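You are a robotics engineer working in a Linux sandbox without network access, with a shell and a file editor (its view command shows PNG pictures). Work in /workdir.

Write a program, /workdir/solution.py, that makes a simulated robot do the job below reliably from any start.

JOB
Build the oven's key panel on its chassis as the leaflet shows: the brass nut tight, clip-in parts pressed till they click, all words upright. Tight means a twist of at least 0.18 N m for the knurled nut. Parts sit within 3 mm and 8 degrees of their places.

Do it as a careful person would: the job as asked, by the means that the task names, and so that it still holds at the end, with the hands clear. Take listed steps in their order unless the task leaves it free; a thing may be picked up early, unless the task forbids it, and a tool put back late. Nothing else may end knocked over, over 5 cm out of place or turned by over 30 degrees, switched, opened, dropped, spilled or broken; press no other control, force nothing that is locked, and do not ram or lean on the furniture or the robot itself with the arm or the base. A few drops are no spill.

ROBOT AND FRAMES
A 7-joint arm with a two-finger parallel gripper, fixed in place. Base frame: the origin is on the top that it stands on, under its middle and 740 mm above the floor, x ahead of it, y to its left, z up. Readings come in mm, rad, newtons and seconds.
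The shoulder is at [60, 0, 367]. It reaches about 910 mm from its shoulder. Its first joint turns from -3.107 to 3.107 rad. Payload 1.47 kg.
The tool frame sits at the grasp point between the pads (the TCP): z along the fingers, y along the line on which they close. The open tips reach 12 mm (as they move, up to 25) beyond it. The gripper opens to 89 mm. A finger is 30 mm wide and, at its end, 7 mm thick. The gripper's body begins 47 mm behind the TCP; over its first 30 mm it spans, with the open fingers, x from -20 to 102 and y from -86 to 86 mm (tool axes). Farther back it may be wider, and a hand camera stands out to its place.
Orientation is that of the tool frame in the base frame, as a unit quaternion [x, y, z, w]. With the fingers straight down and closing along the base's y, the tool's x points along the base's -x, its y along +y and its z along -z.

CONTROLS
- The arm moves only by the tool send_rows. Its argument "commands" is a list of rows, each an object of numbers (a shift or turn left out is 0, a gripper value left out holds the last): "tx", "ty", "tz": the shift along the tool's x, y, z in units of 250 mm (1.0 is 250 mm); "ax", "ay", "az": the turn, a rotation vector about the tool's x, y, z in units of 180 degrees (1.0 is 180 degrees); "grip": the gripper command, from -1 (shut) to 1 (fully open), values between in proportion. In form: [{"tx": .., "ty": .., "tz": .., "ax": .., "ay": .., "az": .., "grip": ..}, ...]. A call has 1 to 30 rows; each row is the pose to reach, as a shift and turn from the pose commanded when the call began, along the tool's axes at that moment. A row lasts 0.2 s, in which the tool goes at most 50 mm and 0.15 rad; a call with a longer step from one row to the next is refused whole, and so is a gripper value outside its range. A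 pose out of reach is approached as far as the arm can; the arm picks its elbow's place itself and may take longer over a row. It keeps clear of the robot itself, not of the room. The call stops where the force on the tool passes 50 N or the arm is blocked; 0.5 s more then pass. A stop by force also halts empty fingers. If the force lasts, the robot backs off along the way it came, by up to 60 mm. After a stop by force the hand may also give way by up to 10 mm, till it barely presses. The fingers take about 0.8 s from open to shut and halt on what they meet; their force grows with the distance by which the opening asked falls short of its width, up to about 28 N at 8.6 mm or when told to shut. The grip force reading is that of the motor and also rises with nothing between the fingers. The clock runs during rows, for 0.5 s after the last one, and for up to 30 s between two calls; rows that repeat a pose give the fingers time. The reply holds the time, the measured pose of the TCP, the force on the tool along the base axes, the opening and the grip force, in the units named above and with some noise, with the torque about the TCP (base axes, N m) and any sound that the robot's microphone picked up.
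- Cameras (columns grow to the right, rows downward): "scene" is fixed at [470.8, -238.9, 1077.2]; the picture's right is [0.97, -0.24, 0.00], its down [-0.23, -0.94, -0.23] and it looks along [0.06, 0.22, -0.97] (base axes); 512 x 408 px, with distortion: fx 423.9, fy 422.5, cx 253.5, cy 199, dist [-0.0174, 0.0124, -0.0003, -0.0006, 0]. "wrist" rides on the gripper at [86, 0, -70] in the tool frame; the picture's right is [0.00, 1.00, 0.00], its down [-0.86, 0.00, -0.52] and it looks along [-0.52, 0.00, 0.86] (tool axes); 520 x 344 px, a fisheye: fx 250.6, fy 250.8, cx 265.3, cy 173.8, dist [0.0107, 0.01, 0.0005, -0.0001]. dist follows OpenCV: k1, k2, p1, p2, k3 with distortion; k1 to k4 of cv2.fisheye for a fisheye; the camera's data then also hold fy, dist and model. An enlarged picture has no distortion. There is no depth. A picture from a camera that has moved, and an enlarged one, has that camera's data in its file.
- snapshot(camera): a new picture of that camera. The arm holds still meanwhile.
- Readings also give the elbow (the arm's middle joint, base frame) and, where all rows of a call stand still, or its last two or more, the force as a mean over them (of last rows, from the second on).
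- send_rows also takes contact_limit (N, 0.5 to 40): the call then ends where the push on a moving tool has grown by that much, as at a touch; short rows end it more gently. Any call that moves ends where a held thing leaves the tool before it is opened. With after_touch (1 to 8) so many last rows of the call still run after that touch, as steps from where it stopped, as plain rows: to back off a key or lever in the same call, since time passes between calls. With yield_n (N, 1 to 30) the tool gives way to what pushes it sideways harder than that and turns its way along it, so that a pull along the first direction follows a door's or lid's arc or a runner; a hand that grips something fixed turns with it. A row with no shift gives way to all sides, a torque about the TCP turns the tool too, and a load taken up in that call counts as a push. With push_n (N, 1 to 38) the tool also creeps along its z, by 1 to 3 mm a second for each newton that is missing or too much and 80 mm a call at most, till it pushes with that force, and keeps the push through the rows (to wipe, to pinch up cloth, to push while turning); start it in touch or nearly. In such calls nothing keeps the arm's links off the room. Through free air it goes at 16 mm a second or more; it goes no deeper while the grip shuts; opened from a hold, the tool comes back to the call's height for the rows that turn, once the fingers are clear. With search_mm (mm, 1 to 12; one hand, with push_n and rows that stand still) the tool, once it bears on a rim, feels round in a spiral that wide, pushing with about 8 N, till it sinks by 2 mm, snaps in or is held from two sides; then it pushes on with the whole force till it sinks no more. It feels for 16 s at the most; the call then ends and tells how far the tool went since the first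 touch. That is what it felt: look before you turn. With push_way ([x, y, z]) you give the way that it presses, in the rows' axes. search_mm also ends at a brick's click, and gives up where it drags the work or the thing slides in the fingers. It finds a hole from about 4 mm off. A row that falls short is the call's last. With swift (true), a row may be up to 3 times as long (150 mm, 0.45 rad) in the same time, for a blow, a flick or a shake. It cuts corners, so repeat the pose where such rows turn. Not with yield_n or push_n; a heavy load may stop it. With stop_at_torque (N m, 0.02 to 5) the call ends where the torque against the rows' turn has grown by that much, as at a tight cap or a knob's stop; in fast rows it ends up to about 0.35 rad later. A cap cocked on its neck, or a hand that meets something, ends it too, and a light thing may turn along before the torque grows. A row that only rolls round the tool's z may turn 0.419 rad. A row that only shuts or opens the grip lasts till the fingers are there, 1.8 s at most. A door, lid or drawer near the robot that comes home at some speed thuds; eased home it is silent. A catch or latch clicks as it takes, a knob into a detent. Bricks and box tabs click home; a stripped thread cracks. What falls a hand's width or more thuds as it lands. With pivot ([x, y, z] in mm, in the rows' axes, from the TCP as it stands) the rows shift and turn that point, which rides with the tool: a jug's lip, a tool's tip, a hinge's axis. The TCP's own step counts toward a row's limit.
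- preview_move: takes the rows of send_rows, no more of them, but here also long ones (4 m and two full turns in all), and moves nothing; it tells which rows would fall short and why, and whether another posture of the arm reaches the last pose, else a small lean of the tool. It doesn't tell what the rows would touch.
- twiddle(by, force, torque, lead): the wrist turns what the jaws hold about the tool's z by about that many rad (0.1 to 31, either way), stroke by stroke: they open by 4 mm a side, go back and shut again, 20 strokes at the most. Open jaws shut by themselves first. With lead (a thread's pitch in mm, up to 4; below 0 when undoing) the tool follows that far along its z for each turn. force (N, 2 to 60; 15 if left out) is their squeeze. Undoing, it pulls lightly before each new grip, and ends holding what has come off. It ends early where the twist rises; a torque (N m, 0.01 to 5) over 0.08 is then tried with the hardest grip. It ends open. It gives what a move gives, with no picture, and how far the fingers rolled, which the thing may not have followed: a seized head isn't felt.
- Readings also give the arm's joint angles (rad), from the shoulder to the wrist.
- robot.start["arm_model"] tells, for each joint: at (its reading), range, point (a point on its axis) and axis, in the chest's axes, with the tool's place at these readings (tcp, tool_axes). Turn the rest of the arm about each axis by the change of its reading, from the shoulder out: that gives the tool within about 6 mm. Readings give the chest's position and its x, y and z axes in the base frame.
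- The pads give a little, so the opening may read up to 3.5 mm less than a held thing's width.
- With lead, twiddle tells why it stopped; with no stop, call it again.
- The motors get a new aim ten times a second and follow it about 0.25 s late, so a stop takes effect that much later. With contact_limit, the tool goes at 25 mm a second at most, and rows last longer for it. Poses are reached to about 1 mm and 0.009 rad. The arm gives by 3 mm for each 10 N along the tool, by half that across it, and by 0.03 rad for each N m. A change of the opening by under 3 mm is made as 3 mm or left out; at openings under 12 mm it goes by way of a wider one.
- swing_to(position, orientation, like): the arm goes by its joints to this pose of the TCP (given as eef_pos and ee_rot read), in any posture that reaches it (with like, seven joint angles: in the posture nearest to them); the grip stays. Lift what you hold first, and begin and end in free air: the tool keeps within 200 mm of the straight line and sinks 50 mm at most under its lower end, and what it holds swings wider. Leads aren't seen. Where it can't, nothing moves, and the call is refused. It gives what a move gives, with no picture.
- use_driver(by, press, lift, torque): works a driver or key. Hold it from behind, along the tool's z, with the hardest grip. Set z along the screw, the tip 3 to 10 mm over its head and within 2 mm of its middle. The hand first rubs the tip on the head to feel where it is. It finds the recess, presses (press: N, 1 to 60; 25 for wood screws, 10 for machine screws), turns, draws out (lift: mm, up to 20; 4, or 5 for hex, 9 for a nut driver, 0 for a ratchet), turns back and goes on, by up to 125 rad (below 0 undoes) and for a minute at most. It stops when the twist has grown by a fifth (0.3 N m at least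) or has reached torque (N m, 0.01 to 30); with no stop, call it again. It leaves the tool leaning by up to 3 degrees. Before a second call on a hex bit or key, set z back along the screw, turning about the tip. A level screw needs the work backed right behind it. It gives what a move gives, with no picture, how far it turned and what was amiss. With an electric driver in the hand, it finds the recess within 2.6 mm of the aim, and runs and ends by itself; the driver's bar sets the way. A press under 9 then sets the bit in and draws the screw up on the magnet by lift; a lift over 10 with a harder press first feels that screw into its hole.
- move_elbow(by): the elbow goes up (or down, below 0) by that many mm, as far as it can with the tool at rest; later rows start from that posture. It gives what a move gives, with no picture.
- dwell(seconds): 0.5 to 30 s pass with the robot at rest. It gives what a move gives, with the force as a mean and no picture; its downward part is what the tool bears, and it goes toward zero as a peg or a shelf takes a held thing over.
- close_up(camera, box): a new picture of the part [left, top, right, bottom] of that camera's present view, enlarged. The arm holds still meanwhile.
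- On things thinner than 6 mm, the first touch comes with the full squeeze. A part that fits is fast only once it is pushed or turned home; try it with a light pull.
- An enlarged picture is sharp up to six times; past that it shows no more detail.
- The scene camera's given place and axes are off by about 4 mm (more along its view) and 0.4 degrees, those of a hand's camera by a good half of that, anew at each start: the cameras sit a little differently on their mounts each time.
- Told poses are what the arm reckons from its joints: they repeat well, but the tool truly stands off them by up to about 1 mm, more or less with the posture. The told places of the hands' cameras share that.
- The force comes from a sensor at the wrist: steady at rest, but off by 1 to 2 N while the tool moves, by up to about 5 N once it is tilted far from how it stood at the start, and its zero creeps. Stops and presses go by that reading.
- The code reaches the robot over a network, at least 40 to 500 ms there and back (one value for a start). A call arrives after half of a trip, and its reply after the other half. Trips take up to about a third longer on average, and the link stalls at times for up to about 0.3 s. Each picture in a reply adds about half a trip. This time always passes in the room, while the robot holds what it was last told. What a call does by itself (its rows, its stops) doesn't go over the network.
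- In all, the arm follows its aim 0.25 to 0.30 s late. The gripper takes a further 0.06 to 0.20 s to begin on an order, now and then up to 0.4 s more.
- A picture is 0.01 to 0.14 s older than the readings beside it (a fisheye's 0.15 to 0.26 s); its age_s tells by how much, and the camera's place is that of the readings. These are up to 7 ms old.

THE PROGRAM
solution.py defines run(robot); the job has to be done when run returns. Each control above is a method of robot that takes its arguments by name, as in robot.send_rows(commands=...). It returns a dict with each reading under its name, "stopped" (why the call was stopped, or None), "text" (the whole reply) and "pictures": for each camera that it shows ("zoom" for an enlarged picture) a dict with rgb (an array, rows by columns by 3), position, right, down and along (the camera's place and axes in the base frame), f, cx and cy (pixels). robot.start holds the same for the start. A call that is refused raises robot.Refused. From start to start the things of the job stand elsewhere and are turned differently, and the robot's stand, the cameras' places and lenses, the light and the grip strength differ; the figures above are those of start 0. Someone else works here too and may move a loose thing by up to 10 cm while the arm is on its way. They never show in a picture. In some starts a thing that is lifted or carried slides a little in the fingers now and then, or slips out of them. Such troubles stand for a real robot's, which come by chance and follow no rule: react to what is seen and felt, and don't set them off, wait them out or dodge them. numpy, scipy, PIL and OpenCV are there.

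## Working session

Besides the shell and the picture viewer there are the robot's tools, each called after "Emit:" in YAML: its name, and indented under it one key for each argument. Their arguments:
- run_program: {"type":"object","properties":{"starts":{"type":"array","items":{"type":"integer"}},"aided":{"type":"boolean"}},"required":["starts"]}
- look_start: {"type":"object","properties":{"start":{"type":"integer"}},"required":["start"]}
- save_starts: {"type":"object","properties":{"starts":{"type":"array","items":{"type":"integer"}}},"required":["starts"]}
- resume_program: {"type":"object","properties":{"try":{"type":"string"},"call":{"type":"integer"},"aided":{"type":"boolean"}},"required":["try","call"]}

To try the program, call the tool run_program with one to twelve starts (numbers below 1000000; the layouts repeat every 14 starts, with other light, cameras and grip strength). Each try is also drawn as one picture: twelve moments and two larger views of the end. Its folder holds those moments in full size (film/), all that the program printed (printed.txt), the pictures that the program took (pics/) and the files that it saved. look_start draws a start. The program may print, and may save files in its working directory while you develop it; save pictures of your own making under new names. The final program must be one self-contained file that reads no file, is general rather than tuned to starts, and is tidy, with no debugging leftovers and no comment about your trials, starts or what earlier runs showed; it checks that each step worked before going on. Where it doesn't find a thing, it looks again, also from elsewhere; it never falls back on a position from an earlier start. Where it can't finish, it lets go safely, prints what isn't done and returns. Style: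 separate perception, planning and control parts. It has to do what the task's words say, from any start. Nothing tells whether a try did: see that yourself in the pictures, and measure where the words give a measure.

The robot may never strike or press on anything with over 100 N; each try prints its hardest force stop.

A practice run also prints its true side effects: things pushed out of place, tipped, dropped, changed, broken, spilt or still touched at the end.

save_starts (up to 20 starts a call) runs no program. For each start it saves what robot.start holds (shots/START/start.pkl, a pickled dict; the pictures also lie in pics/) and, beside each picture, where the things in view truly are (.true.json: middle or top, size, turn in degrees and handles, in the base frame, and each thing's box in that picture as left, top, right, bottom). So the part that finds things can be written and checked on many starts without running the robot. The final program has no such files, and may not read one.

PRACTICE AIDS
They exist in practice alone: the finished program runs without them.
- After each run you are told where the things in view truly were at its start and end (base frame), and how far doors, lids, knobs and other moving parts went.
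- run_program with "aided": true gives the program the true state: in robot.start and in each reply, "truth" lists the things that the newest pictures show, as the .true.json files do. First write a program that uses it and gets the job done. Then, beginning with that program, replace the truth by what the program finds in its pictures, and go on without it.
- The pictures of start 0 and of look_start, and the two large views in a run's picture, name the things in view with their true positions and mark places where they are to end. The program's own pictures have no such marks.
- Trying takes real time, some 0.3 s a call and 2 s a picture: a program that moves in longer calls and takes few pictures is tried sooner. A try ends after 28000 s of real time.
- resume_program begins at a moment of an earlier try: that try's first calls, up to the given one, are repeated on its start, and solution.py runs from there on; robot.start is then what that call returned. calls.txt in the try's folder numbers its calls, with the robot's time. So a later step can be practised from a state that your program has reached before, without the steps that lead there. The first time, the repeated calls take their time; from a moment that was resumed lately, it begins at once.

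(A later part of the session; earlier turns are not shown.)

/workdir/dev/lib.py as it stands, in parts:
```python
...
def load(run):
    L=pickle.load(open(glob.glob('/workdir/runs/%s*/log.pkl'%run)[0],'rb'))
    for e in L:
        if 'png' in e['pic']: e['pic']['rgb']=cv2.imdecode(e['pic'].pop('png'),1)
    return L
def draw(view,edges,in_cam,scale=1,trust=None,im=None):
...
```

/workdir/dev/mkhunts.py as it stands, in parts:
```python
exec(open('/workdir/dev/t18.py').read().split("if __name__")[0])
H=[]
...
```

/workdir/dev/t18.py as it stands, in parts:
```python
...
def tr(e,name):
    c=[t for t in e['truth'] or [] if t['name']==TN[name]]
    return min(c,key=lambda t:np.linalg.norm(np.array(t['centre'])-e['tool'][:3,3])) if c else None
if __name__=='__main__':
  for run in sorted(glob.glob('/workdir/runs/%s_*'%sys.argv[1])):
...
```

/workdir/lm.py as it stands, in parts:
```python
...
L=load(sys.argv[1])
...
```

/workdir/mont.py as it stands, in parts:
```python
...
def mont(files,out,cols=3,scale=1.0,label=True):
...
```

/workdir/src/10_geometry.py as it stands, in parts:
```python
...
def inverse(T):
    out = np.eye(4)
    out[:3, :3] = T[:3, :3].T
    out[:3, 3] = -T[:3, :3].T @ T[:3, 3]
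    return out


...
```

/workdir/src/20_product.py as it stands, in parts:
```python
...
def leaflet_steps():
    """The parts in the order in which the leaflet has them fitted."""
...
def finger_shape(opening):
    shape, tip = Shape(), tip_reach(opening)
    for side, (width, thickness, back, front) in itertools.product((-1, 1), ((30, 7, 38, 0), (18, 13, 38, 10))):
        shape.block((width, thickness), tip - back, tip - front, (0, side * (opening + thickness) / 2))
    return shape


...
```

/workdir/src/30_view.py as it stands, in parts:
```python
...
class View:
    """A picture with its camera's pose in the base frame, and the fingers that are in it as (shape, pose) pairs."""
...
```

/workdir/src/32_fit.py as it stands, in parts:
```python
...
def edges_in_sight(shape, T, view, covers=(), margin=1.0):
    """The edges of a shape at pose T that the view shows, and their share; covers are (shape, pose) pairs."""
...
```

Emit:
run_program:
  starts: [42,44,45,46,48,51,53,54]
  aided: true

```text
start 42: the program ran to its end; ended at 1579 s after 887 calls; force stops 0; side effects: kp spring1 on the floor; picture: runs/021_start42/film.png
truly, at the start (base frame, mm): scale ring middle [666.0, -140.0, 4.0], turned -133.0 degrees; coil spring middle [357.0, 104.0, 7.0], turned -128.0 degrees; coil spring middle [382.0, -185.0, 7.0], turned 143.0 degrees; display board middle [437.0, 72.0, 8.0], turned 54.0 degrees; display cover middle [278.0, 84.0, 10.0], turned 118.0 degrees; switch board middle [224.0, -107.0, 6.0], turned 50.0 degrees; key frame middle [359.0, -79.0, 9.0], turned 104.0 degrees; thaw key cap middle [649.0, -8.0, 8.0], turned -150.0 degrees; power key cap middle [627.0, 183.0, 8.0], turned 52.0 degrees; timer key cap middle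 [784.0, 49.0, 8.0], turned -6.0 degrees; minus key cap middle [717.0, 50.0, 8.0], turned 141.0 degrees; plate key cap middle [437.0, -48.0, 8.0], turned -118.0 degrees; plus key cap middle [471.0, -68.0, 8.0], turned -94.0 degrees; round beeper middle [465.0, 4.0, 7.0], turned -56.0 degrees; knurled nut middle [774.0, -69.0, 5.0], turned -44.0 degrees; timer knob middle [748.0, 166.0, 11.0], turned -39.0 degrees
truly, at the end (base frame, mm): scale ring middle [550.0, -27.0, 28.0], turned 130.0 degrees; display cover middle [550.0, 115.0, 34.0], turned 180.0 degrees; key frame middle [550.0, 47.0, 33.0], turned 0.0 degrees; thaw key cap middle [524.0, 62.0, 44.0], turned -180.0 degrees; power key cap middle [550.0, 62.0, 44.0], turned -180.0 degrees; timer key cap middle [576.0, 62.0, 44.0], turned 0.0 degrees; minus key cap middle [524.0, 33.0, 44.0], turned 180.0 degrees; plate key cap middle [550.0, 33.0, 44.0], turned -180.0 degrees; plus key cap middle [576.0, 33.0, 44.0], turned -180.0 degrees; round beeper middle [516.0, -1.0, 31.0], turned -57.0 degrees; timer knob middle [550.0, -27.0, 43.0], turned -39.0 degrees; stop key cap middle [525.0, -68.0, 33.0], turned 0.0 degrees; start key cap middle [575.0, -68.0, 33.0], turned 0.0 degrees; open button middle [550.0, -101.0, 33.0], turned 0.0 degrees; leaflet middle [510.0, 319.0, 133.0], turned 2.0 degrees
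switch board: dropped on purpose
scale ring: dropped on purpose
right spring: dropped on purpose
IMPASSE the right spring was not found
key frame: dropped on purpose
orange cap: dropped on purpose
white cap: dropped on purpose
START key: dropped on purpose

start 44: the program ran to its end; ended at 1666 s after 1055 calls; force stops 0; side effects: kp nut on the floor; picture: runs/021_start44/film.png
truly, at the start (base frame, mm): scale ring middle [778.0, 80.0, 4.0], turned -127.0 degrees; coil spring middle [592.0, -25.0, 7.0], turned 79.0 degrees; coil spring middle [265.0, -105.0, 7.0], turned -132.0 degrees; display board middle [482.0, 227.0, 8.0], turned 178.0 degrees; display cover middle [286.0, 65.0, 10.0], turned 6.0 degrees; switch board middle [240.0, 167.0, 6.0], turned 166.0 degrees; key frame middle [192.0, -24.0, 9.0], turned 30.0 degrees; thaw key cap middle [611.0, 153.0, 8.0], turned -15.0 degrees; power key cap middle [351.0, 142.0, 8.0], turned -144.0 degrees; timer key cap middle [637.0, -87.0, 8.0], turned 142.0 degrees; minus key cap middle [621.0, 23.0, 8.0], turned 112.0 degrees; plate key cap middle [760.0, 190.0, 8.0], turned 144.0 degrees; plus key cap middle [583.0, 71.0, 8.0], turned 140.0 degrees; round beeper middle [423.0, 17.0, 7.0], turned -10.0 degrees; knurled nut middle [772.0, -70.0, 5.0], turned 146.0 degrees; timer knob middle [678.0, 232.0, 11.0], turned 163.0 degrees
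truly, at the end (base frame, mm): scale ring middle [500.0, 23.0, 28.0], turned -90.0 degrees; display cover middle [500.0, 165.0, 34.0], turned 0.0 degrees; key frame middle [500.0, 97.0, 33.0], turned 0.0 degrees; thaw key cap middle [474.0, 111.0, 44.0], turned 0.0 degrees; power key cap middle [500.0, 112.0, 44.0], turned 0.0 degrees; timer key cap middle [526.0, 112.0, 44.0], turned 180.0 degrees; minus key cap middle [474.0, 83.0, 44.0], turned -180.0 degrees; plate key cap middle [500.0, 83.0, 44.0], turned 0.0 degrees; plus key cap middle [526.0, 83.0, 44.0], turned 0.0 degrees; round beeper middle [466.0, 49.0, 31.0], turned 5.0 degrees; timer knob middle [500.0, 23.0, 43.0], turned -26.0 degrees; stop key cap middle [475.0, -18.0, 33.0], turned 0.0 degrees; start key cap middle [525.0, -18.0, 33.0], turned 0.0 degrees; open button middle [500.0, -51.0, 33.0], turned 0.0 degrees; leaflet middle [453.0, 404.0, 133.0], turned 2.0 degrees
display board: its print can't be read
display board: dropped on purpose
scale ring: dropped on purpose
right spring: it is not where it was seen
right spring: dropped on purpose
knurled nut: dropped on purpose
IMPASSE the knurled nut was not found
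display cover: dropped on purpose
orange cap: it is not where it was seen
orange cap: dropped on purpose
white cap: dropped on purpose
purple cap: dropped on purpose
black cap: dropped on purpose
STOP key: dropped on purpose
timer knob: dropped on purpose

start 45: the program ran to its end; ended at 2100 s after 1246 calls; force stops 0; side effects: none; picture: runs/021_start45/film.png
truly, at the start (base frame, mm): scale ring middle [636.0, 56.0, 4.0], turned -14.0 degrees; coil spring middle [330.0, 130.0, 7.0], turned -94.0 degrees; coil spring middle [528.0, 102.0, 7.0], turned -89.0 degrees; display board middle [167.0, -26.0, 8.0], turned -180.0 degrees; display cover middle [157.0, 258.0, 10.0], turned -77.0 degrees; switch board middle [162.0, 120.0, 6.0], turned -134.0 degrees; key frame middle [277.0, 253.0, 9.0], turned -63.0 degrees; thaw key cap middle [352.0, 198.0, 8.0], turned 34.0 degrees; power key cap middle [735.0, 52.0, 8.0], turned 42.0 degrees; timer key cap middle [605.0, 211.0, 8.0], turned -92.0 degrees; minus key cap middle [681.0, 183.0, 8.0], turned 17.0 degrees; plate key cap middle [438.0, 308.0, 8.0], turned -106.0 degrees; plus key cap middle [747.0, 160.0, 8.0], turned 15.0 degrees; round beeper middle [234.0, -45.0, 7.0], turned -156.0 degrees; knurled nut middle [754.0, 274.0, 5.0], turned -170.0 degrees; timer knob middle [574.0, -55.0, 11.0], turned -117.0 degrees
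truly, at the end (base frame, mm): 
beeper: dropped on purpose
switch board: it is not where it was seen
display board: the jaws did not get it
display board: dropped on purpose
left spring: it slid in the fingers
right spring: dropped on purpose
key frame: dropped on purpose
yellow cap: it is not where it was seen
STOP key: dropped on purpose
timer knob: dropped on purpose
timer knob: it did not go into its guides
timer knob: it did not go into its guides
timer knob: it did not go into its guides
timer knob: it did not go into its guides
timer knob: it did not go into its guides
timer knob: it did not go into its guides
timer knob: it did not go into its guides
timer knob: it did not go into its guides
timer knob: it did not go into its guides
timer knob: it did not go into its guides
timer knob: it did not go into its guides
IMPASSE the timer knob could not be fitted

start 46: the program ran to its end; ended at 3036 s after 1546 calls; force stops 0; side effects: none; picture: runs/021_start46/film.png
truly, at the start (base frame, mm): scale ring middle [305.0, -63.0, 4.0], turned -76.0 degrees; coil spring middle [408.0, 120.0, 7.0], turned 35.0 degrees; coil spring middle [277.0, -158.0, 7.0], turned -96.0 degrees; display board middle [323.0, 122.0, 8.0], turned -83.0 degrees; display cover middle [375.0, 16.0, 10.0], turned 179.0 degrees; switch board middle [177.0, 184.0, 6.0], turned -130.0 degrees; key frame middle [220.0, 39.0, 9.0], turned 97.0 degrees; thaw key cap middle [771.0, 2.0, 8.0], turned 77.0 degrees; power key cap middle [772.0, 57.0, 8.0], turned -110.0 degrees; timer key cap middle [847.0, 3.0, 8.0], turned -72.0 degrees; minus key cap middle [741.0, 163.0, 8.0], turned -131.0 degrees; plate key cap middle [800.0, -138.0, 8.0], turned -73.0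 degrees; plus key cap middle [673.0, -152.0, 8.0], turned -141.0 degrees; round beeper middle [599.0, -62.0, 7.0], turned -109.0 degrees; knurled nut middle [583.0, 196.0, 5.0], turned -146.0 degrees; timer knob middle [680.0, -38.0, 11.0], turned 68.0 degrees
truly, at the end (base frame, mm): scale ring middle [500.0, -27.0, 28.0], turned -20.0 degrees; display cover middle [500.0, 115.0, 34.0], turned 180.0 degrees; key frame middle [500.0, 47.0, 33.0], turned 180.0 degrees; thaw key cap middle [474.0, 62.0, 44.0], turned 180.0 degrees; power key cap middle [500.0, 62.0, 44.0], turned 180.0 degrees; timer key cap middle [526.0, 62.0, 44.0], turned -180.0 degrees; minus key cap middle [474.0, 32.0, 44.0], turned -180.0 degrees; plate key cap middle [500.0, 33.0, 44.0], turned -178.0 degrees; plus key cap middle [526.0, 33.0, 44.0], turned -180.0 degrees; round beeper middle [466.0, -1.0, 31.0], turned -58.0 degrees; knurled nut middle [500.0, -27.0, 37.0], turned -97.0 degrees; timer knob middle [365.0, -32.0, 11.0], turned 75.0 degrees; stop key cap middle [475.0, -68.0, 33.0], turned 0.0 degrees; start key cap middle [525.0, -68.0, 33.0], turned 0.0 degrees; open button middle [500.0, -101.0, 33.0], turned 0.0 degrees; leaflet middle [510.0, 341.0, 133.0], turned -1.0 degrees
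beeper: it is not where it was seen
switch board: dropped on purpose
scale ring: dropped on purpose
left spring: dropped on purpose
knurled nut: dropped on purpose
knurled nut: it did not come tight
IMPASSE the knurled nut was not found
orange cap: dropped on purpose
purple cap: dropped on purpose
black cap: dropped on purpose
OPEN key: dropped on purpose
timer knob: dropped on purpose
timer knob: it did not go into its guides
timer knob: it did not go into its guides
timer knob: it did not go into its guides
timer knob: it did not go into its guides
timer knob: it did not go into its guides
timer knob: it did not go into its guides
timer knob: it did not go into its guides
timer knob: it did not go into its guides
timer knob: it did not go into its guides
timer knob: it did not go into its guides
timer knob: it did not go into its guides
IMPASSE the timer knob could not be fitted

start 48: the program ran to its end; ended at 1691 s after 885 calls; force stops 0; side effects: none; picture: runs/021_start48/film.png
truly, at the start (base frame, mm): scale ring middle [598.0, -28.0, 4.0], turned 61.0 degrees; coil spring middle [324.0, 43.0, 7.0], turned 176.0 degrees; coil spring middle [173.0, 48.0, 7.0], turned -152.0 degrees; display board middle [457.0, 285.0, 8.0], turned 177.0 degrees; display cover middle [189.0, 179.0, 10.0], turned -135.0 degrees; switch board middle [301.0, 190.0, 6.0], turned 156.0 degrees; key frame middle [312.0, -29.0, 9.0], turned -148.0 degrees; thaw key cap middle [688.0, 110.0, 8.0], turned -44.0 degrees; power key cap middle [804.0, 299.0, 8.0], turned -93.0 degrees; timer key cap middle [599.0, 197.0, 8.0], turned -18.0 degrees; minus key cap middle [707.0, 56.0, 8.0], turned -112.0 degrees; plate key cap middle [804.0, 206.0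, 8.0], turned -155.0 degrees; plus key cap middle [760.0, 97.0, 8.0], turned -129.0 degrees; round beeper middle [403.0, -80.0, 7.0], turned -180.0 degrees; knurled nut middle [559.0, 271.0, 5.0], turned 4.0 degrees; timer knob middle [708.0, 200.0, 11.0], turned -31.0 degrees
truly, at the end (base frame, mm): scale ring middle [500.0, 73.0, 28.0], turned 31.0 degrees; display cover middle [500.0, 215.0, 34.0], turned -180.0 degrees; key frame middle [500.0, 147.0, 33.0], turned -180.0 degrees; thaw key cap middle [474.0, 161.0, 44.0], turned 0.0 degrees; power key cap middle [500.0, 162.0, 44.0], turned 0.0 degrees; timer key cap middle [526.0, 161.0, 44.0], turned 0.0 degrees; minus key cap middle [474.0, 133.0, 44.0], turned -180.0 degrees; plate key cap middle [500.0, 133.0, 44.0], turned 2.0 degrees; plus key cap middle [526.0, 132.0, 44.0], turned 180.0 degrees; round beeper middle [466.0, 99.0, 31.0], turned 160.0 degrees; timer knob middle [500.0, 73.0, 43.0], turned 165.0 degrees; stop key cap middle [475.0, 32.0, 33.0], turned 0.0 degrees; start key cap middle [525.0, 32.0, 33.0], turned 0.0 degrees; open button middle [500.0, -1.0, 33.0], turned 0.0 degrees; leaflet middle [427.0, 419.0, 133.0], turned 1.0 degrees
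beeper: dropped on purpose
switch board: dropped on purpose
display board: dropped on purpose
scale ring: dropped on purpose
left spring: dropped on purpose
knurled nut: it is not where it was seen
key frame: dropped on purpose
orange cap: dropped on purpose
yellow cap: dropped on purpose
purple cap: dropped on purpose
START key: dropped on purpose
timer knob: dropped on purpose

start 51: the program ran to its end; ended at 1173 s after 624 calls; force stops 0; side effects: none; picture: runs/021_start51/film.png
truly, at the start (base frame, mm): scale ring middle [742.0, 180.0, 4.0], turned 160.0 degrees; coil spring middle [214.0, 212.0, 7.0], turned -117.0 degrees; coil spring middle [294.0, 61.0, 7.0], turned 71.0 degrees; display board middle [380.0, 216.0, 8.0], turned -18.0 degrees; display cover middle [242.0, 291.0, 10.0], turned 14.0 degrees; switch board middle [413.0, 124.0, 6.0], turned 55.0 degrees; key frame middle [285.0, 162.0, 9.0], turned -99.0 degrees; thaw key cap middle [774.0, -23.0, 8.0], turned 48.0 degrees; power key cap middle [436.0, -42.0, 8.0], turned -42.0 degrees; timer key cap middle [568.0, -47.0, 8.0], turned -71.0 degrees; minus key cap middle [813.0, 27.0, 8.0], turned 88.0 degrees; plate key cap middle [772.0, 301.0, 8.0], turned 168.0 degrees; plus key cap middle [726.0, -9.0, 8.0], turned -169.0 degrees; round beeper middle [489.0, 269.0, 7.0], turned 169.0 degrees; knurled nut middle [821.0, 167.0, 5.0], turned -43.0 degrees; timer knob middle [741.0, 55.0, 11.0], turned -76.0 degrees
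truly, at the end (base frame, mm): scale ring middle [550.0, 73.0, 28.0], turned -101.0 degrees; display cover middle [550.0, 215.0, 34.0], turned 0.0 degrees; key frame middle [550.0, 147.0, 33.0], turned 0.0 degrees; thaw key cap middle [524.0, 161.0, 44.0], turned 180.0 degrees; power key cap middle [550.0, 162.0, 44.0], turned 0.0 degrees; timer key cap middle [576.0, 162.0, 44.0], turned 0.0 degrees; minus key cap middle [524.0, 132.0, 44.0], turned 180.0 degrees; plate key cap middle [550.0, 132.0, 44.0], turned -180.0 degrees; plus key cap middle [576.0, 132.0, 44.0], turned 180.0 degrees; round beeper middle [516.0, 99.0, 31.0], turned 79.0 degrees; timer knob middle [550.0, 73.0, 43.0], turned -46.0 degrees; stop key cap middle [525.0, 32.0, 33.0], turned 0.0 degrees; start key cap middle [575.0, 32.0, 33.0], turned 0.0 degrees; open button middle [550.0, -1.0, 33.0], turned 0.0 degrees; leaflet middle [526.0, 444.0, 133.0], turned -2.0 degrees
display board: dropped on purpose
scale ring: dropped on purpose
orange cap: dropped on purpose
yellow cap: dropped on purpose
START key: dropped on purpose

start 53: the program ran to its end; ended at 2153 s after 1291 calls; force stops 0; side effects: none; picture: runs/021_start53/film.png
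truly, at the start (base frame, mm): scale ring middle [853.0, -190.0, 4.0], turned 0.0 degrees; coil spring middle [224.0, -150.0, 7.0], turned -128.0 degrees; coil spring middle [189.0, -288.0, 7.0], turned 120.0 degrees; display board middle [91.0, -253.0, 8.0], turned -109.0 degrees; display cover middle [272.0, -92.0, 10.0], turned -171.0 degrees; switch board middle [418.0, -373.0, 6.0], turned 82.0 degrees; key frame middle [267.0, -211.0, 9.0], turned -175.0 degrees; thaw key cap middle [784.0, -299.0, 8.0], turned -22.0 degrees; power key cap middle [700.0, -266.0, 8.0], turned -84.0 degrees; timer key cap middle [469.0, -24.0, 8.0], turned -151.0 degrees; minus key cap middle [664.0, -53.0, 8.0], turned 83.0 degrees; plate key cap middle [529.0, -132.0, 8.0], turned 89.0 degrees; plus key cap middle [703.0, -159.0, 8.0], turned -92.0 degrees; round beeper middle [672.0, -329.0, 7.0], turned 57.0 degrees; knurled nut middle [791.0, -248.0, 5.0], turned -97.0 degrees; timer knob middle [584.0, -163.0, 11.0], turned -135.0 degrees
truly, at the end (base frame, mm): scale ring middle [450.0, -227.0, 28.0], turned -120.0 degrees; display cover middle [450.0, -85.0, 34.0], turned 0.0 degrees; key frame middle [450.0, -153.0, 33.0], turned 0.0 degrees; thaw key cap middle [424.0, -138.0, 44.0], turned 180.0 degrees; power key cap middle [450.0, -138.0, 44.0], turned 0.0 degrees; timer key cap middle [476.0, -138.0, 44.0], turned 180.0 degrees; minus key cap middle [424.0, -167.0, 44.0], turned -180.0 degrees; plate key cap middle [450.0, -167.0, 44.0], turned -180.0 degrees; plus key cap middle [476.0, -167.0, 44.0], turned 0.0 degrees; round beeper middle [416.0, -201.0, 31.0], turned -59.0 degrees; knurled nut middle [450.0, -227.0, 36.0], turned -155.0 degrees; timer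 knob middle [316.0, -231.0, 11.0], turned -45.0 degrees; stop key cap middle [425.0, -268.0, 33.0], turned 0.0 degrees; start key cap middle [475.0, -268.0, 33.0], turned 0.0 degrees; open button middle [450.0, -301.0, 33.0], turned 0.0 degrees; leaflet middle [419.0, 142.0, 133.0], turned 5.0 degrees
beeper: dropped on purpose
display cover: dropped on purpose
blue cap: dropped on purpose
white cap: its print can't be read
purple cap: dropped on purpose
STOP key: dropped on purpose
OPEN key: dropped on purpose
timer knob: dropped on purpose
timer knob: it did not go into its guides
timer knob: it did not go into its guides
timer knob: it did not go into its guides
timer knob: it did not go into its guides
timer knob: it did not go into its guides
timer knob: it did not go into its guides
timer knob: it did not go into its guides
timer knob: it did not go into its guides
timer knob: it did not go into its guides
timer knob: it did not go into its guides
timer knob: it did not go into its guides
IMPASSE the timer knob could not be fitted

start 54: the program ran to its end; ended at 2659 s after 1172 calls; force stops 0; side effects: none; picture: runs/021_start54/film.png
truly, at the start (base frame, mm): scale ring middle [867.0, 112.0, 4.0], turned -121.0 degrees; coil spring middle [259.0, 270.0, 7.0], turned 33.0 degrees; coil spring middle [515.0, -55.0, 7.0], turned -174.0 degrees; display board middle [247.0, 66.0, 8.0], turned -57.0 degrees; display cover middle [354.0, 256.0, 10.0], turned -38.0 degrees; switch board middle [353.0, 66.0, 6.0], turned 177.0 degrees; key frame middle [211.0, -45.0, 9.0], turned -77.0 degrees; thaw key cap middle [639.0, 165.0, 8.0], turned 132.0 degrees; power key cap middle [599.0, 33.0, 8.0], turned 15.0 degrees; timer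 key cap middle [607.0, -73.0, 8.0], turned -173.0 degrees; minus key cap middle [656.0, 293.0, 8.0], turned 173.0 degrees; plate key cap middle [750.0, 290.0, 8.0], turned -132.0 degrees; plus key cap middle [687.0, -46.0, 8.0], turned 52.0 degrees; round beeper middle [151.0, 29.0, 7.0], turned -157.0 degrees; knurled nut middle [689.0, 33.0, 5.0], turned 12.0 degrees; timer knob middle [716.0, 147.0, 11.0], turned -171.0 degrees
truly, at the end (base frame, mm): scale ring middle [500.0, 73.0, 28.0], turned -92.0 degrees; display cover middle [500.0, 215.0, 34.0], turned 0.0 degrees; key frame middle [500.0, 147.0, 33.0], turned 0.0 degrees; thaw key cap middle [474.0, 162.0, 44.0], turned 180.0 degrees; power key cap middle [500.0, 162.0, 44.0], turned 0.0 degrees; timer key cap middle [526.0, 162.0, 44.0], turned 180.0 degrees; minus key cap middle [474.0, 133.0, 44.0], turned 180.0 degrees; plate key cap middle [500.0, 133.0, 44.0], turned 180.0 degrees; plus key cap middle [526.0, 133.0, 44.0], turned 0.0 degrees; round beeper middle [466.0, 99.0, 31.0], turned -106.0 degrees; timer knob middle [500.0, 73.0, 43.0], turned -44.0 degrees; stop key cap middle [475.0, 32.0, 33.0], turned 0.0 degrees; start key cap middle [525.0, 32.0, 33.0], turned 0.0 degrees; open button middle [500.0, -1.0, 33.0], turned 0.0 degrees; leaflet middle [507.0, 453.0, 133.0], turned -4.0 degrees
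beeper: dropped on purpose
scale ring: dropped on purpose
left spring: dropped on purpose
left spring: it slipped out of the fingers
knurled nut: dropped on purpose
knurled nut: it did not come tight
IMPASSE the knurled nut was not found
key frame: dropped on purpose
orange cap: dropped on purpose
yellow cap: dropped on purpose
purple cap: dropped on purpose
START key: dropped on purpose
STOP key: dropped on purpose
OPEN key: dropped on purpose
timer knob: it slipped out of the fingers
```

```bash
cd /workdir; for s in 42 44 45 46 48 51 53 54; do echo "== $s"; grep -E "^DROP|hunt |^look_for|^!!|^grasp.*False" runs/021_start$s/trace.txt | grep -vE "close_up|swing_to|dwell|purpose|did not go" | awk '/^DROP/{printf "\n%s %s %s tip %s at %s %s %s:", $2,$3,($3=="row"?$4"/"$6:$5"/"$7), ($3=="row"?$8:$9), $(NF-2),$(NF-1),$NF} /^  hunt/{for(i=1;i<=NF;i++) if($i=="q") printf " h%s",$(i+1)} /^look_for/{printf " L(%s)",$(NF-1)} /^grasp/{printf " G"} /^!!/{printf " [%s]",$0}' | cut -c1-260; echo; done
```

```text
== 42
 G
switch board 9/19 tip False at [-202.5 3.36 6.09]: h0.86 L(1.])
scale ring 5/11 tip False at [100.01 -75.02 15.92]: h0.78 L(1.])
right spring 10/12 tip True at -4.64 -111.54 42.38]: h0.37 h0.27 h0.26 h0.19 h0.19 h0.39 h0.19 h0.41 h0.27 h0.44 h0.29 h0.22 h0.35 h0.19 h0.22 h0.32 [!! IMPASSE the right spring was not found] G
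key frame 14/18 tip False at [-62.49 29.31 21.09]: h0.90 L(0.91]) G h0.88 L(1.]) G
orange cap 14/24 tip True at [100.05 113.37 22.94]: h0.97 L(-0.]) G h0.95 L(1.]) G
white cap 4/15 tip False at [145.86 18.52 5.99]: h0.89 L(1.]) G
START key 11/16 tip False at [100. -50.01 5.94]: h1.00 L(1.]) G

== 44
 G [!! display board: its print can't be read] h0.94 L(1.]) G
display board 26/34 tip False at [-153.09 122.1 6.32]: h0.97 L(1.]) G
scale ring 11/24 tip False at [197.77 22.06 5.57]: h0.76 L(1.]) [!! right spring: it is not where it was seen] L(1.])
right spring 4/11 tip False at -83.35 -167.6 6.38]: h0.72 L(0.]) G h0.83 L(1.]) G
knurled nut 7/14 tip True at [134.74 -85.06 21.42]: h0.18 h0.05 h0.16 h0.25 h0.18 h0.20 h0.42 h0.14 h0.21 h0.21 h0.20 h0.21 [!! IMPASSE the knurled nut was not found] G G
display cover 10/13 tip False at [-42.79 108.39 26.11]: h0.73 h0.67 L(-1.]) G h0.95 L(1.]) [!! orange cap: it is not where it was seen] L(1.]) G
orange cap 4/14 tip False at [-96.06 46.21 6.18]: h0.79 L(-0.]) G h0.83 L(1.])
white cap 4/17 tip True at [117.85 -39.69 22.62]: h0.92 L(1.]) G
purple cap 9/16 tip True at [139.5 56.41 22.51]: h1.00 L(1.]) G
black cap 4/10 tip True at [102.04 14.55 22.63]: h0.95 L(1.]) G
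STOP key 5/23 tip True at [256.47 -79.67 22.53]: h0.89 L(1.])
timer knob 4/17 tip False at [154.66 118.36 5.57]: h0.73 L(1.])

== 45
 G
beeper row 5/12 tip False at [-126.81 -73.26 5.93]: h0.83 L(0.]) G h0.82 L(-0.]) G h0.78 L(1.]) G [!! switch board: it is not where it was seen] L(1.]) G [!! display board: the jaws did not get it] G
display board 16/26 tip False at [187.49 6.68 6.23]: h0.94 L(1.]) [!! left spring: it slid in the fingers] G
right spring 4/9 tip False at 99.98 -74.99 11.17]: h0.79 L(1.]) G
key frame 6/25 tip False at [-165.8 103.34 5.84]: h0.86 L(1.]) [!! yellow cap: it is not where it was seen] L(1.]) G
STOP key 28/32 tip False at 43.15 -93.23 26.13]: h0.38 h0.57 L(0.]) G h0.82 L(1.]) G
timer knob 10/12 tip False at 19.97 -47.26 36.09]: h0.32 h0.23 h0.52 L(1.]) [!! IMPASSE the timer knob could not be fitted]

== 46
 [!! beeper: it is not where it was seen] L(1.]) G
switch board 3/15 tip False at [-123.73 -110.08 6.45]: h0.80 L(1.])
scale ring 7/13 tip False at [-86.52 -56.62 11.27]: h0.74 L(0.96]) G h0.73 L(1.])
left spring 5/14 tip False at [-96.27 16.03 6.24]: h0.87 L(]) G h0.85 L(1.])
knurled nut 6/16 tip True at [112.61 69.37 21.38]: h0.28 h-0.03 h0.62 L(-0.]) G h0.76 L(-0.]) G h0.79 L(1.]) [!! knurled nut: it did not come tight] h0.24 h0.19 h0.34 h0.28 h0.25 h0.23 h0.28 h0.16 h0.24 h0.36 h0.09 h0.26 h0.05 h0.28 h-0.01 [!! IMPASSE the knur
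orange cap 19/28 tip True at [187.99 49.5 22.42]: h0.88 h0.82 L(1.]) G G G
purple cap 19/29 tip True at [179.24 -97.94 22.46]: h0.96 L(1.])
black cap 6/14 tip False at [127.15 -62.29 5.72]: h0.93 L(1.])
OPEN key 10/28 tip False at -92.84 -182.88 6.32]: h1.04 L(1.])
timer knob 3/14 tip True at [185.05 -52.95 23.36]: h0.70 L(1.]) [!! IMPASSE the timer knob could not be fitted]

== 48

beeper row 10/12 tip False at [-50.49 -23.27 16.02]: h0.65 h0.60 L(-1.]) G h0.88 L(-0.]) G h0.92 L(1.])
switch board 10/12 tip False at [-19.99 36.93 16.04]: h0.79 L(1.]) G h0.85 L(1.])
display board 11/30 tip False at 150.01 16.1 ]: h0.98 L(0.98]) G h0.97 L(1.])
scale ring 17/20 tip False at 41.68 -60.24 35.99]: h0.73 L(0.99]) G h0.77 L(1.])
left spring 6/14 tip False at [-128.78 -88.54 6.06]: h0.82 L(1.]) G [!! knurled nut: it is not where it was seen] L(1.])
key frame 7/16 tip False at [-133.32 -85.15 11.07]: h0.89 L(1.]) G G
orange cap 4/21 tip False at [155.83 115.68 5.96]: h0.83 L(0.]) G h0.88 L(1.])
yellow cap 3/9 tip False at [99.44 78.01 5.98]: h0.98 L(1.]) G
purple cap 6/15 tip True at [183.9 24.36 22.77]: h0.99 L(1.])
START key 3/21 tip False at 159.03 -149.58 5.97]: h0.97 L(1.]) G
timer knob 2/14 tip False at [192.72 69.81 5.96]: h0.75 L(1.])

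== 51

display board 3/10 tip False at [-123.52 100.76 10.95]: h0.88 L(1.])
scale ring 10/13 tip False at 38.9 -20.23 36.04]: h0.66 L(1.]) G h0.67 L(1.]) G G
orange cap 8/15 tip True at [-95.6 1.98 22.88]: h0.89 L(1.]) G
yellow cap 11/22 tip False at 125. -149.99 6.13]: h0.89 L(1.]) G G
START key 3/18 tip True at [109.14 -32.2 23.04]: h0.88 L(1.])

== 53

beeper row 6/15 tip True at [145.86 -65.4 22.54]: h0.70 h0.76 L(0.]) G h0.93 L(1.]) G G G G
display cover 8/12 tip False at [-56.27 72.99 25.89]: h0.79 L(0.89]) G h0.92 L(1.]) G
blue cap 7/18 tip True at [173.18 -84.99 23.13]: h0.92 L(1.]) [!! white cap: its print can't be read] h0.96 L(1.]) G
purple cap 7/18 tip True at [101.89 -18. 22.96]: h0.83 L(0.]) G h0.92 L(1.])
STOP key 7/13 tip False at 58.32 -13.51 16.09]: h0.10 h0.86 L(0.]) G h1.03 L(1.])
OPEN key 11/19 tip False at [-101.94 -44.56 11.07]: h1.03 L(1.])
timer knob 7/11 tip False at 59.99 -31.1 16.14]: h0.36 h0.56 L(1.]) [!! IMPASSE the timer knob could not be fitted]

== 54
 G
beeper row 8/12 tip False at [-102.25 -3.57 6.02]: h0.89 L(0.]) G h0.89 L(1.]) G G
scale ring 21/25 tip False at 66.67 -35.19 21.13]: h0.52 h0.45 h0.73 L(1.])
left spring 8/12 tip False at 1.91 -152.3 6.31]: h0.79 L(1.]) G [!! left spring: it slipped out of the fingers] h0.82 L(1.])
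knurled nut 4/11 tip True at [122.89 -63.98 21.73]: h0.73 h0.60 L(-0.]) G h0.79 L(1.]) [!! knurled nut: it did not come tight] h0.20 h0.23 h0.27 h0.29 h0.18 h0.29 h0.17 h0.25 h0.22 h0.28 h0.16 h0.22 h0.25 [!! IMPASSE the knurled nut was not found] G
key frame 2/19 tip False at [-187.68 -89.44 6.26]: h0.89 L(1.]) G
orange cap 4/12 tip True at [105.56 -16.62 22.88]: h0.97 L(-0.]) G h0.97 L(1.])
yellow cap 4/15 tip True at -115.6 23.1 ]: h0.99 L(1.]) G
purple cap 11/14 tip False at [40. 31.56 35.95]: h0.92 L(0.44]) G h1.00 L(1.])
START key 11/15 tip True at 97.12 -88.28 28.21]: h0.97 L(1.])
STOP key 7/16 tip False at [112.4 -30.53 6.08]: h1.00 L(1.])
OPEN key 2/12 tip False at [-121.66 -163.22 6.38]: h1.09 L(1.]) [!! timer knob: it slipped out of the fingers] h0.75 L(1.])
```

```bash
cd /workdir; cat lm.py; cat > dev/t31.py <<'E'
exec(open('/workdir/dev/t18.py').read().split("if __name__")[0])
ims=[]
for spec in sys.argv[3:]:
    run,name,sel=spec.split(':'); L=pickle.load(open('/workdir/runs/%s/log.pkl'%run,'rb')); part={p.name:p for p in leaflet_steps()}[name]
    hs=[i for i,e in enumerate(L) if 'hunt' in e and e['hunt']['part']==name]
    for k in map(int,sel.split(',')):
        i=hs[k]; h=L[i]['hunt']
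        for x in L[i+1-h['n']:i+1][:4]:
            v=View(dict(x['pic'],rgb=cv2.imdecode(x['pic']['png'],1)),x['corr'],[(finger_shape(x['o']),x['tool'])]); t=tr(x,name)
            im=draw(v,edges_in_sight(part.body.shape,h['pose'],v)[0],inverse(v.pose)@h['pose'])
            cv2.putText(im,'%s %s q%.2f %s'%(run[-2:],name,h['q'],t and (t['tilt'],t['centre'][2])),(3,16),0,0.55,(0,255,255),1); ims.append(im)
mont(ims,'v/a.png',int(sys.argv[1]),float(sys.argv[2]))
E
python3 dev/t31.py 4 0.8 "021_start45:timer knob:0,-1" "021_start46:timer knob:0" "021_start53:timer knob:-1"
```

```text
import sys,re
exec(open('/workdir/dev/lib.py').read())
L=load(sys.argv[1])
pat=sys.argv[2]; cols=int(sys.argv[3]); sc=float(sys.argv[4])
ims=[]
for i,e in enumerate(L):
    if re.search(pat,'#%d %s'%(i,e['tag'])):
        im=e['pic']['rgb'][:,:,::-1].copy(); cv2.putText(im,'%d %s'%(i,e['tag']),(3,16),0,0.55,(0,255,255),1); ims.append(im)
print(len(ims)); mont(ims,sys.argv[5] if len(sys.argv)>5 else 'v/a.png',cols,sc)
```

View /workdir/v/a.png

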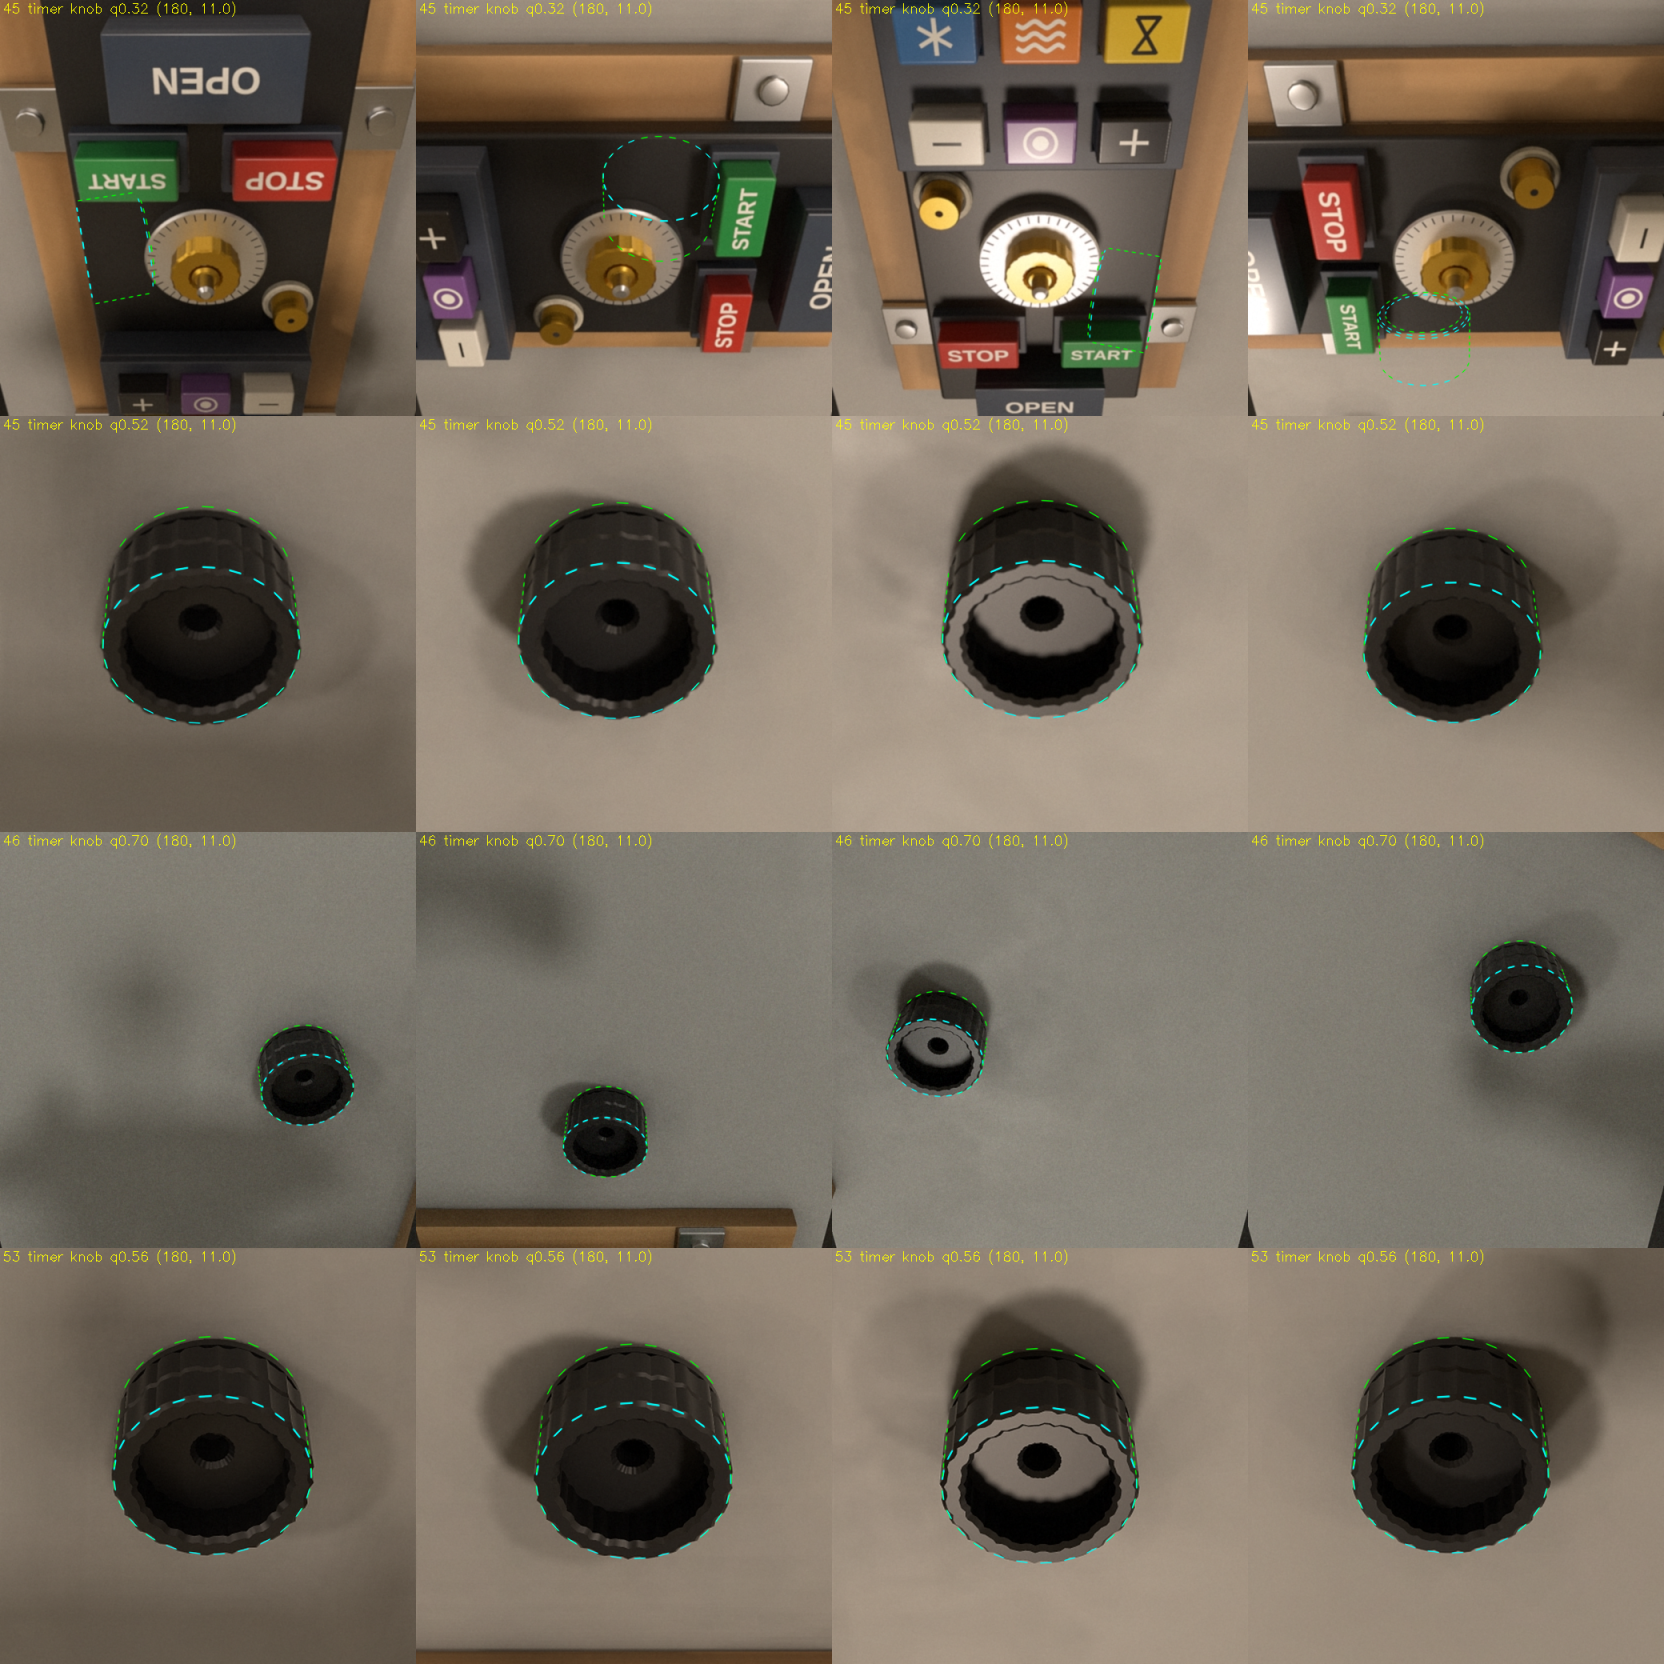

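```bash
cd /workdir; for s in 46 54; do grep -n -B14 -A3 "did not come tight" runs/021_start$s/trace.txt | cut -c1-330; done; python3 dev/t31.py 4 0.7 "021_start46:knurled nut:2,4,5" "021_start54:knurled nut:2,3"
```

```text
564-  >> press 2 [-0.17  0.13  0.11] [-0.2 -0.1  2.8] []
565-437 twiddle   insert/screw t=819.1 p=[501.1, -27.7, 58.2] F=[-0.2, 0.1, -0.1] T=[-0.04, -0.03, 0.01] o=38.5 g=0 ['fingers rolled: 19.007', 'strokes: 7']
566-438 send_rows insert/screw t=820.0 p=[499.7, -27.3, 58.1] F=[-0.1, 0.5, -0.3] T=[-0.09, -0.02, 0.0] o=38.5 g=0 
567-439 twiddle   insert/screw t=880.1 p=[501.4, -27.6, 58.5] F=[0.1, 0.5, 0.1] T=[-0.1, 0.02, 0.01] o=38.5 g=0 ['fingers rolled: 15.882', 'strokes: 6']
568-440 send_rows insert/screw t=881.1 p=[500.5, -27.7, 59.3] F=[0.2, 0.2, 0.3] T=[-0.05, 0.02, 0.0] o=38.5 g=0 
569-441 twiddle   insert/screw t=941.8 p=[500.5, -27.6, 57.9] F=[-0.2, 0.0, -0.6] T=[-0.02, -0.04, 0.01] o=38.5 g=0 ['fingers rolled: 15.708', 'strokes: 6']
570-442 send_rows insert/screw t=942.8 p=[499.3, -27.9, 59.7] F=[0.4, -0.1, -0.4] T=[0.0, 0.05, 0.01] o=38.5 g=0 
571-443 twiddle   insert/screw t=1003.2 p=[501.6, -27.6, 58.9] F=[-0.2, -0.4, -0.5] T=[0.04, -0.04, -0.01] o=38.5 g=0 ['fingers rolled: 15.708', 'strokes: 6']
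572-444 send_rows insert/screw t=1004.1 p=[500.6, -27.4, 59.0] F=[0.1, -0.1, -0.6] T=[0.01, 0.02, 0.0] o=38.5 g=0 
573-445 twiddle   insert/screw t=1064.6 p=[500.4, -26.9, 57.8] F=[0.3, 0.4, -0.6] T=[-0.09, 0.04, 0.01] o=38.5 g=0 ['fingers rolled: 15.708', 'strokes: 6']
574-446 send_rows insert/screw t=1065.7 p=[500.4, -28.0, 58.8] F=[-0.4, -0.1, -0.5] T=[0.0, -0.06, -0.01] o=38.5 g=0 
575-447 twiddle   insert/screw t=1126.3 p=[500.6, -27.6, 58.7] F=[0.2, -0.1, -0.4] T=[0.0, 0.02, -0.01] o=38.5 g=0 ['fingers rolled: 15.708', 'strokes: 6']
576-448 send_rows insert/screw t=1127.2 p=[499.8, -27.1, 59.3] F=[0.3, 0.0, -0.5] T=[-0.02, 0.05, 0.0] o=38.5 g=0 
577-449 send_rows insert/screw t=1128.9 p=[499.2, -27.1, 104.0] F=[0.1, 0.1, 0.1] T=[-0.02, 0.02, 0.0] o=38.5 g=0 
578:!! knurled nut: it did not come tight
579-450 send_rows experiment/withdraw t=1130.5 p=[499.0, -27.1, 179.2] F=[0.4, -0.2, -0.8] T=[0.01, 0.05, -0.01] o=38.5 g=0 
580-451 send_rows experiment/look_for t=1132.0 p=[499.1, -27.1, 178.9] F=[0.3, -0.2, -0.5] T=[0.0, 0.05, -0.01] o=88.9 g=0 
581-452 swing_to  travel/swing t=1135.0 p=[500.4, -64.5, 128.1] F=[0.2, -0.2, 0.1] T=[0.01, 0.02, -0.01] o=88.9 g=0 
606-  >> press 2 [ 0.18 -0.68  0.28] [-0.8 -0.2  3.6] []
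607-474 twiddle   insert/screw t=992.4 p=[500.2, 72.4, 59.0] F=[-0.3, 0.4, 0.1] T=[-0.07, -0.08, 0.01] o=38.4 g=0 ['fingers rolled: 19.007', 'strokes: 7']
608-475 send_rows insert/screw t=993.5 p=[499.5, 73.2, 59.1] F=[-0.4, 0.2, 0.1] T=[-0.05, -0.09, 0.01] o=38.4 g=0 
609-476 twiddle   insert/screw t=1054.2 p=[500.2, 72.5, 58.9] F=[-0.4, 0.4, 0.0] T=[-0.08, -0.09, 0.0] o=38.4 g=0 ['fingers rolled: 15.708', 'strokes: 6']
610-477 send_rows insert/screw t=1055.3 p=[500.0, 73.2, 59.2] F=[-0.3, 0.4, 0.0] T=[-0.07, -0.06, 0.0] o=38.4 g=0 
611-478 twiddle   insert/screw t=1115.8 p=[499.1, 72.3, 59.1] F=[-0.3, 0.5, 0.2] T=[-0.08, -0.07, 0.0] o=38.4 g=0 ['fingers rolled: 15.708', 'strokes: 6']
612-479 send_rows insert/screw t=1116.9 p=[500.0, 72.9, 57.9] F=[-0.3, 0.7, 0.2] T=[-0.12, -0.07, 0.01] o=38.4 g=0 
613-480 twiddle   insert/screw t=1177.2 p=[499.9, 72.5, 58.7] F=[-0.5, 0.6, -0.1] T=[-0.1, -0.1, 0.01] o=38.4 g=0 ['fingers rolled: 15.708', 'strokes: 6']
614-481 send_rows insert/screw t=1178.3 p=[499.9, 72.9, 59.3] F=[-0.3, 0.7, -0.1] T=[-0.12, -0.07, 0.01] o=38.4 g=0 
615-482 twiddle   insert/screw t=1239.1 p=[498.7, 71.8, 59.4] F=[-0.3, 0.7, 0.0] T=[-0.11, -0.08, 0.01] o=38.4 g=0 ['fingers rolled: 15.708', 'strokes: 6']
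616-483 send_rows insert/screw t=1240.2 p=[499.6, 73.4, 58.4] F=[-0.2, 0.8, -0.1] T=[-0.13, -0.06, 0.01] o=38.4 g=0 
617-484 twiddle   insert/screw t=1300.7 p=[498.7, 71.8, 59.2] F=[-0.4, 0.9, 0.0] T=[-0.14, -0.08, 0.01] o=38.4 g=0 ['fingers rolled: 15.708', 'strokes: 6']
618-485 send_rows insert/screw t=1301.8 p=[499.8, 73.2, 58.8] F=[-0.4, 0.7, 0.6] T=[-0.12, -0.09, 0.01] o=38.4 g=0 
619-486 send_rows insert/screw t=1303.5 p=[499.6, 73.1, 103.6] F=[-0.2, 0.8, 0.2] T=[-0.13, -0.06, 0.01] o=38.4 g=0 
620:!! knurled nut: it did not come tight
621-487 send_rows experiment/withdraw t=1305.3 p=[499.0, 73.2, 179.1] F=[-0.1, 0.9, 0.0] T=[-0.14, -0.04, 0.0] o=38.4 g=0 
622-488 send_rows experiment/look_for t=1307.0 p=[499.1, 73.2, 178.7] F=[-0.1, 0.8, 0.1] T=[-0.13, -0.04, 0.0] o=88.3 g=0 
623-489 swing_to  travel/swing t=1309.8 p=[500.3, 35.9, 128.6] F=[-0.4, 0.6, 0.2] T=[-0.11, -0.08, 0.0] o=88.3 g=0 
```

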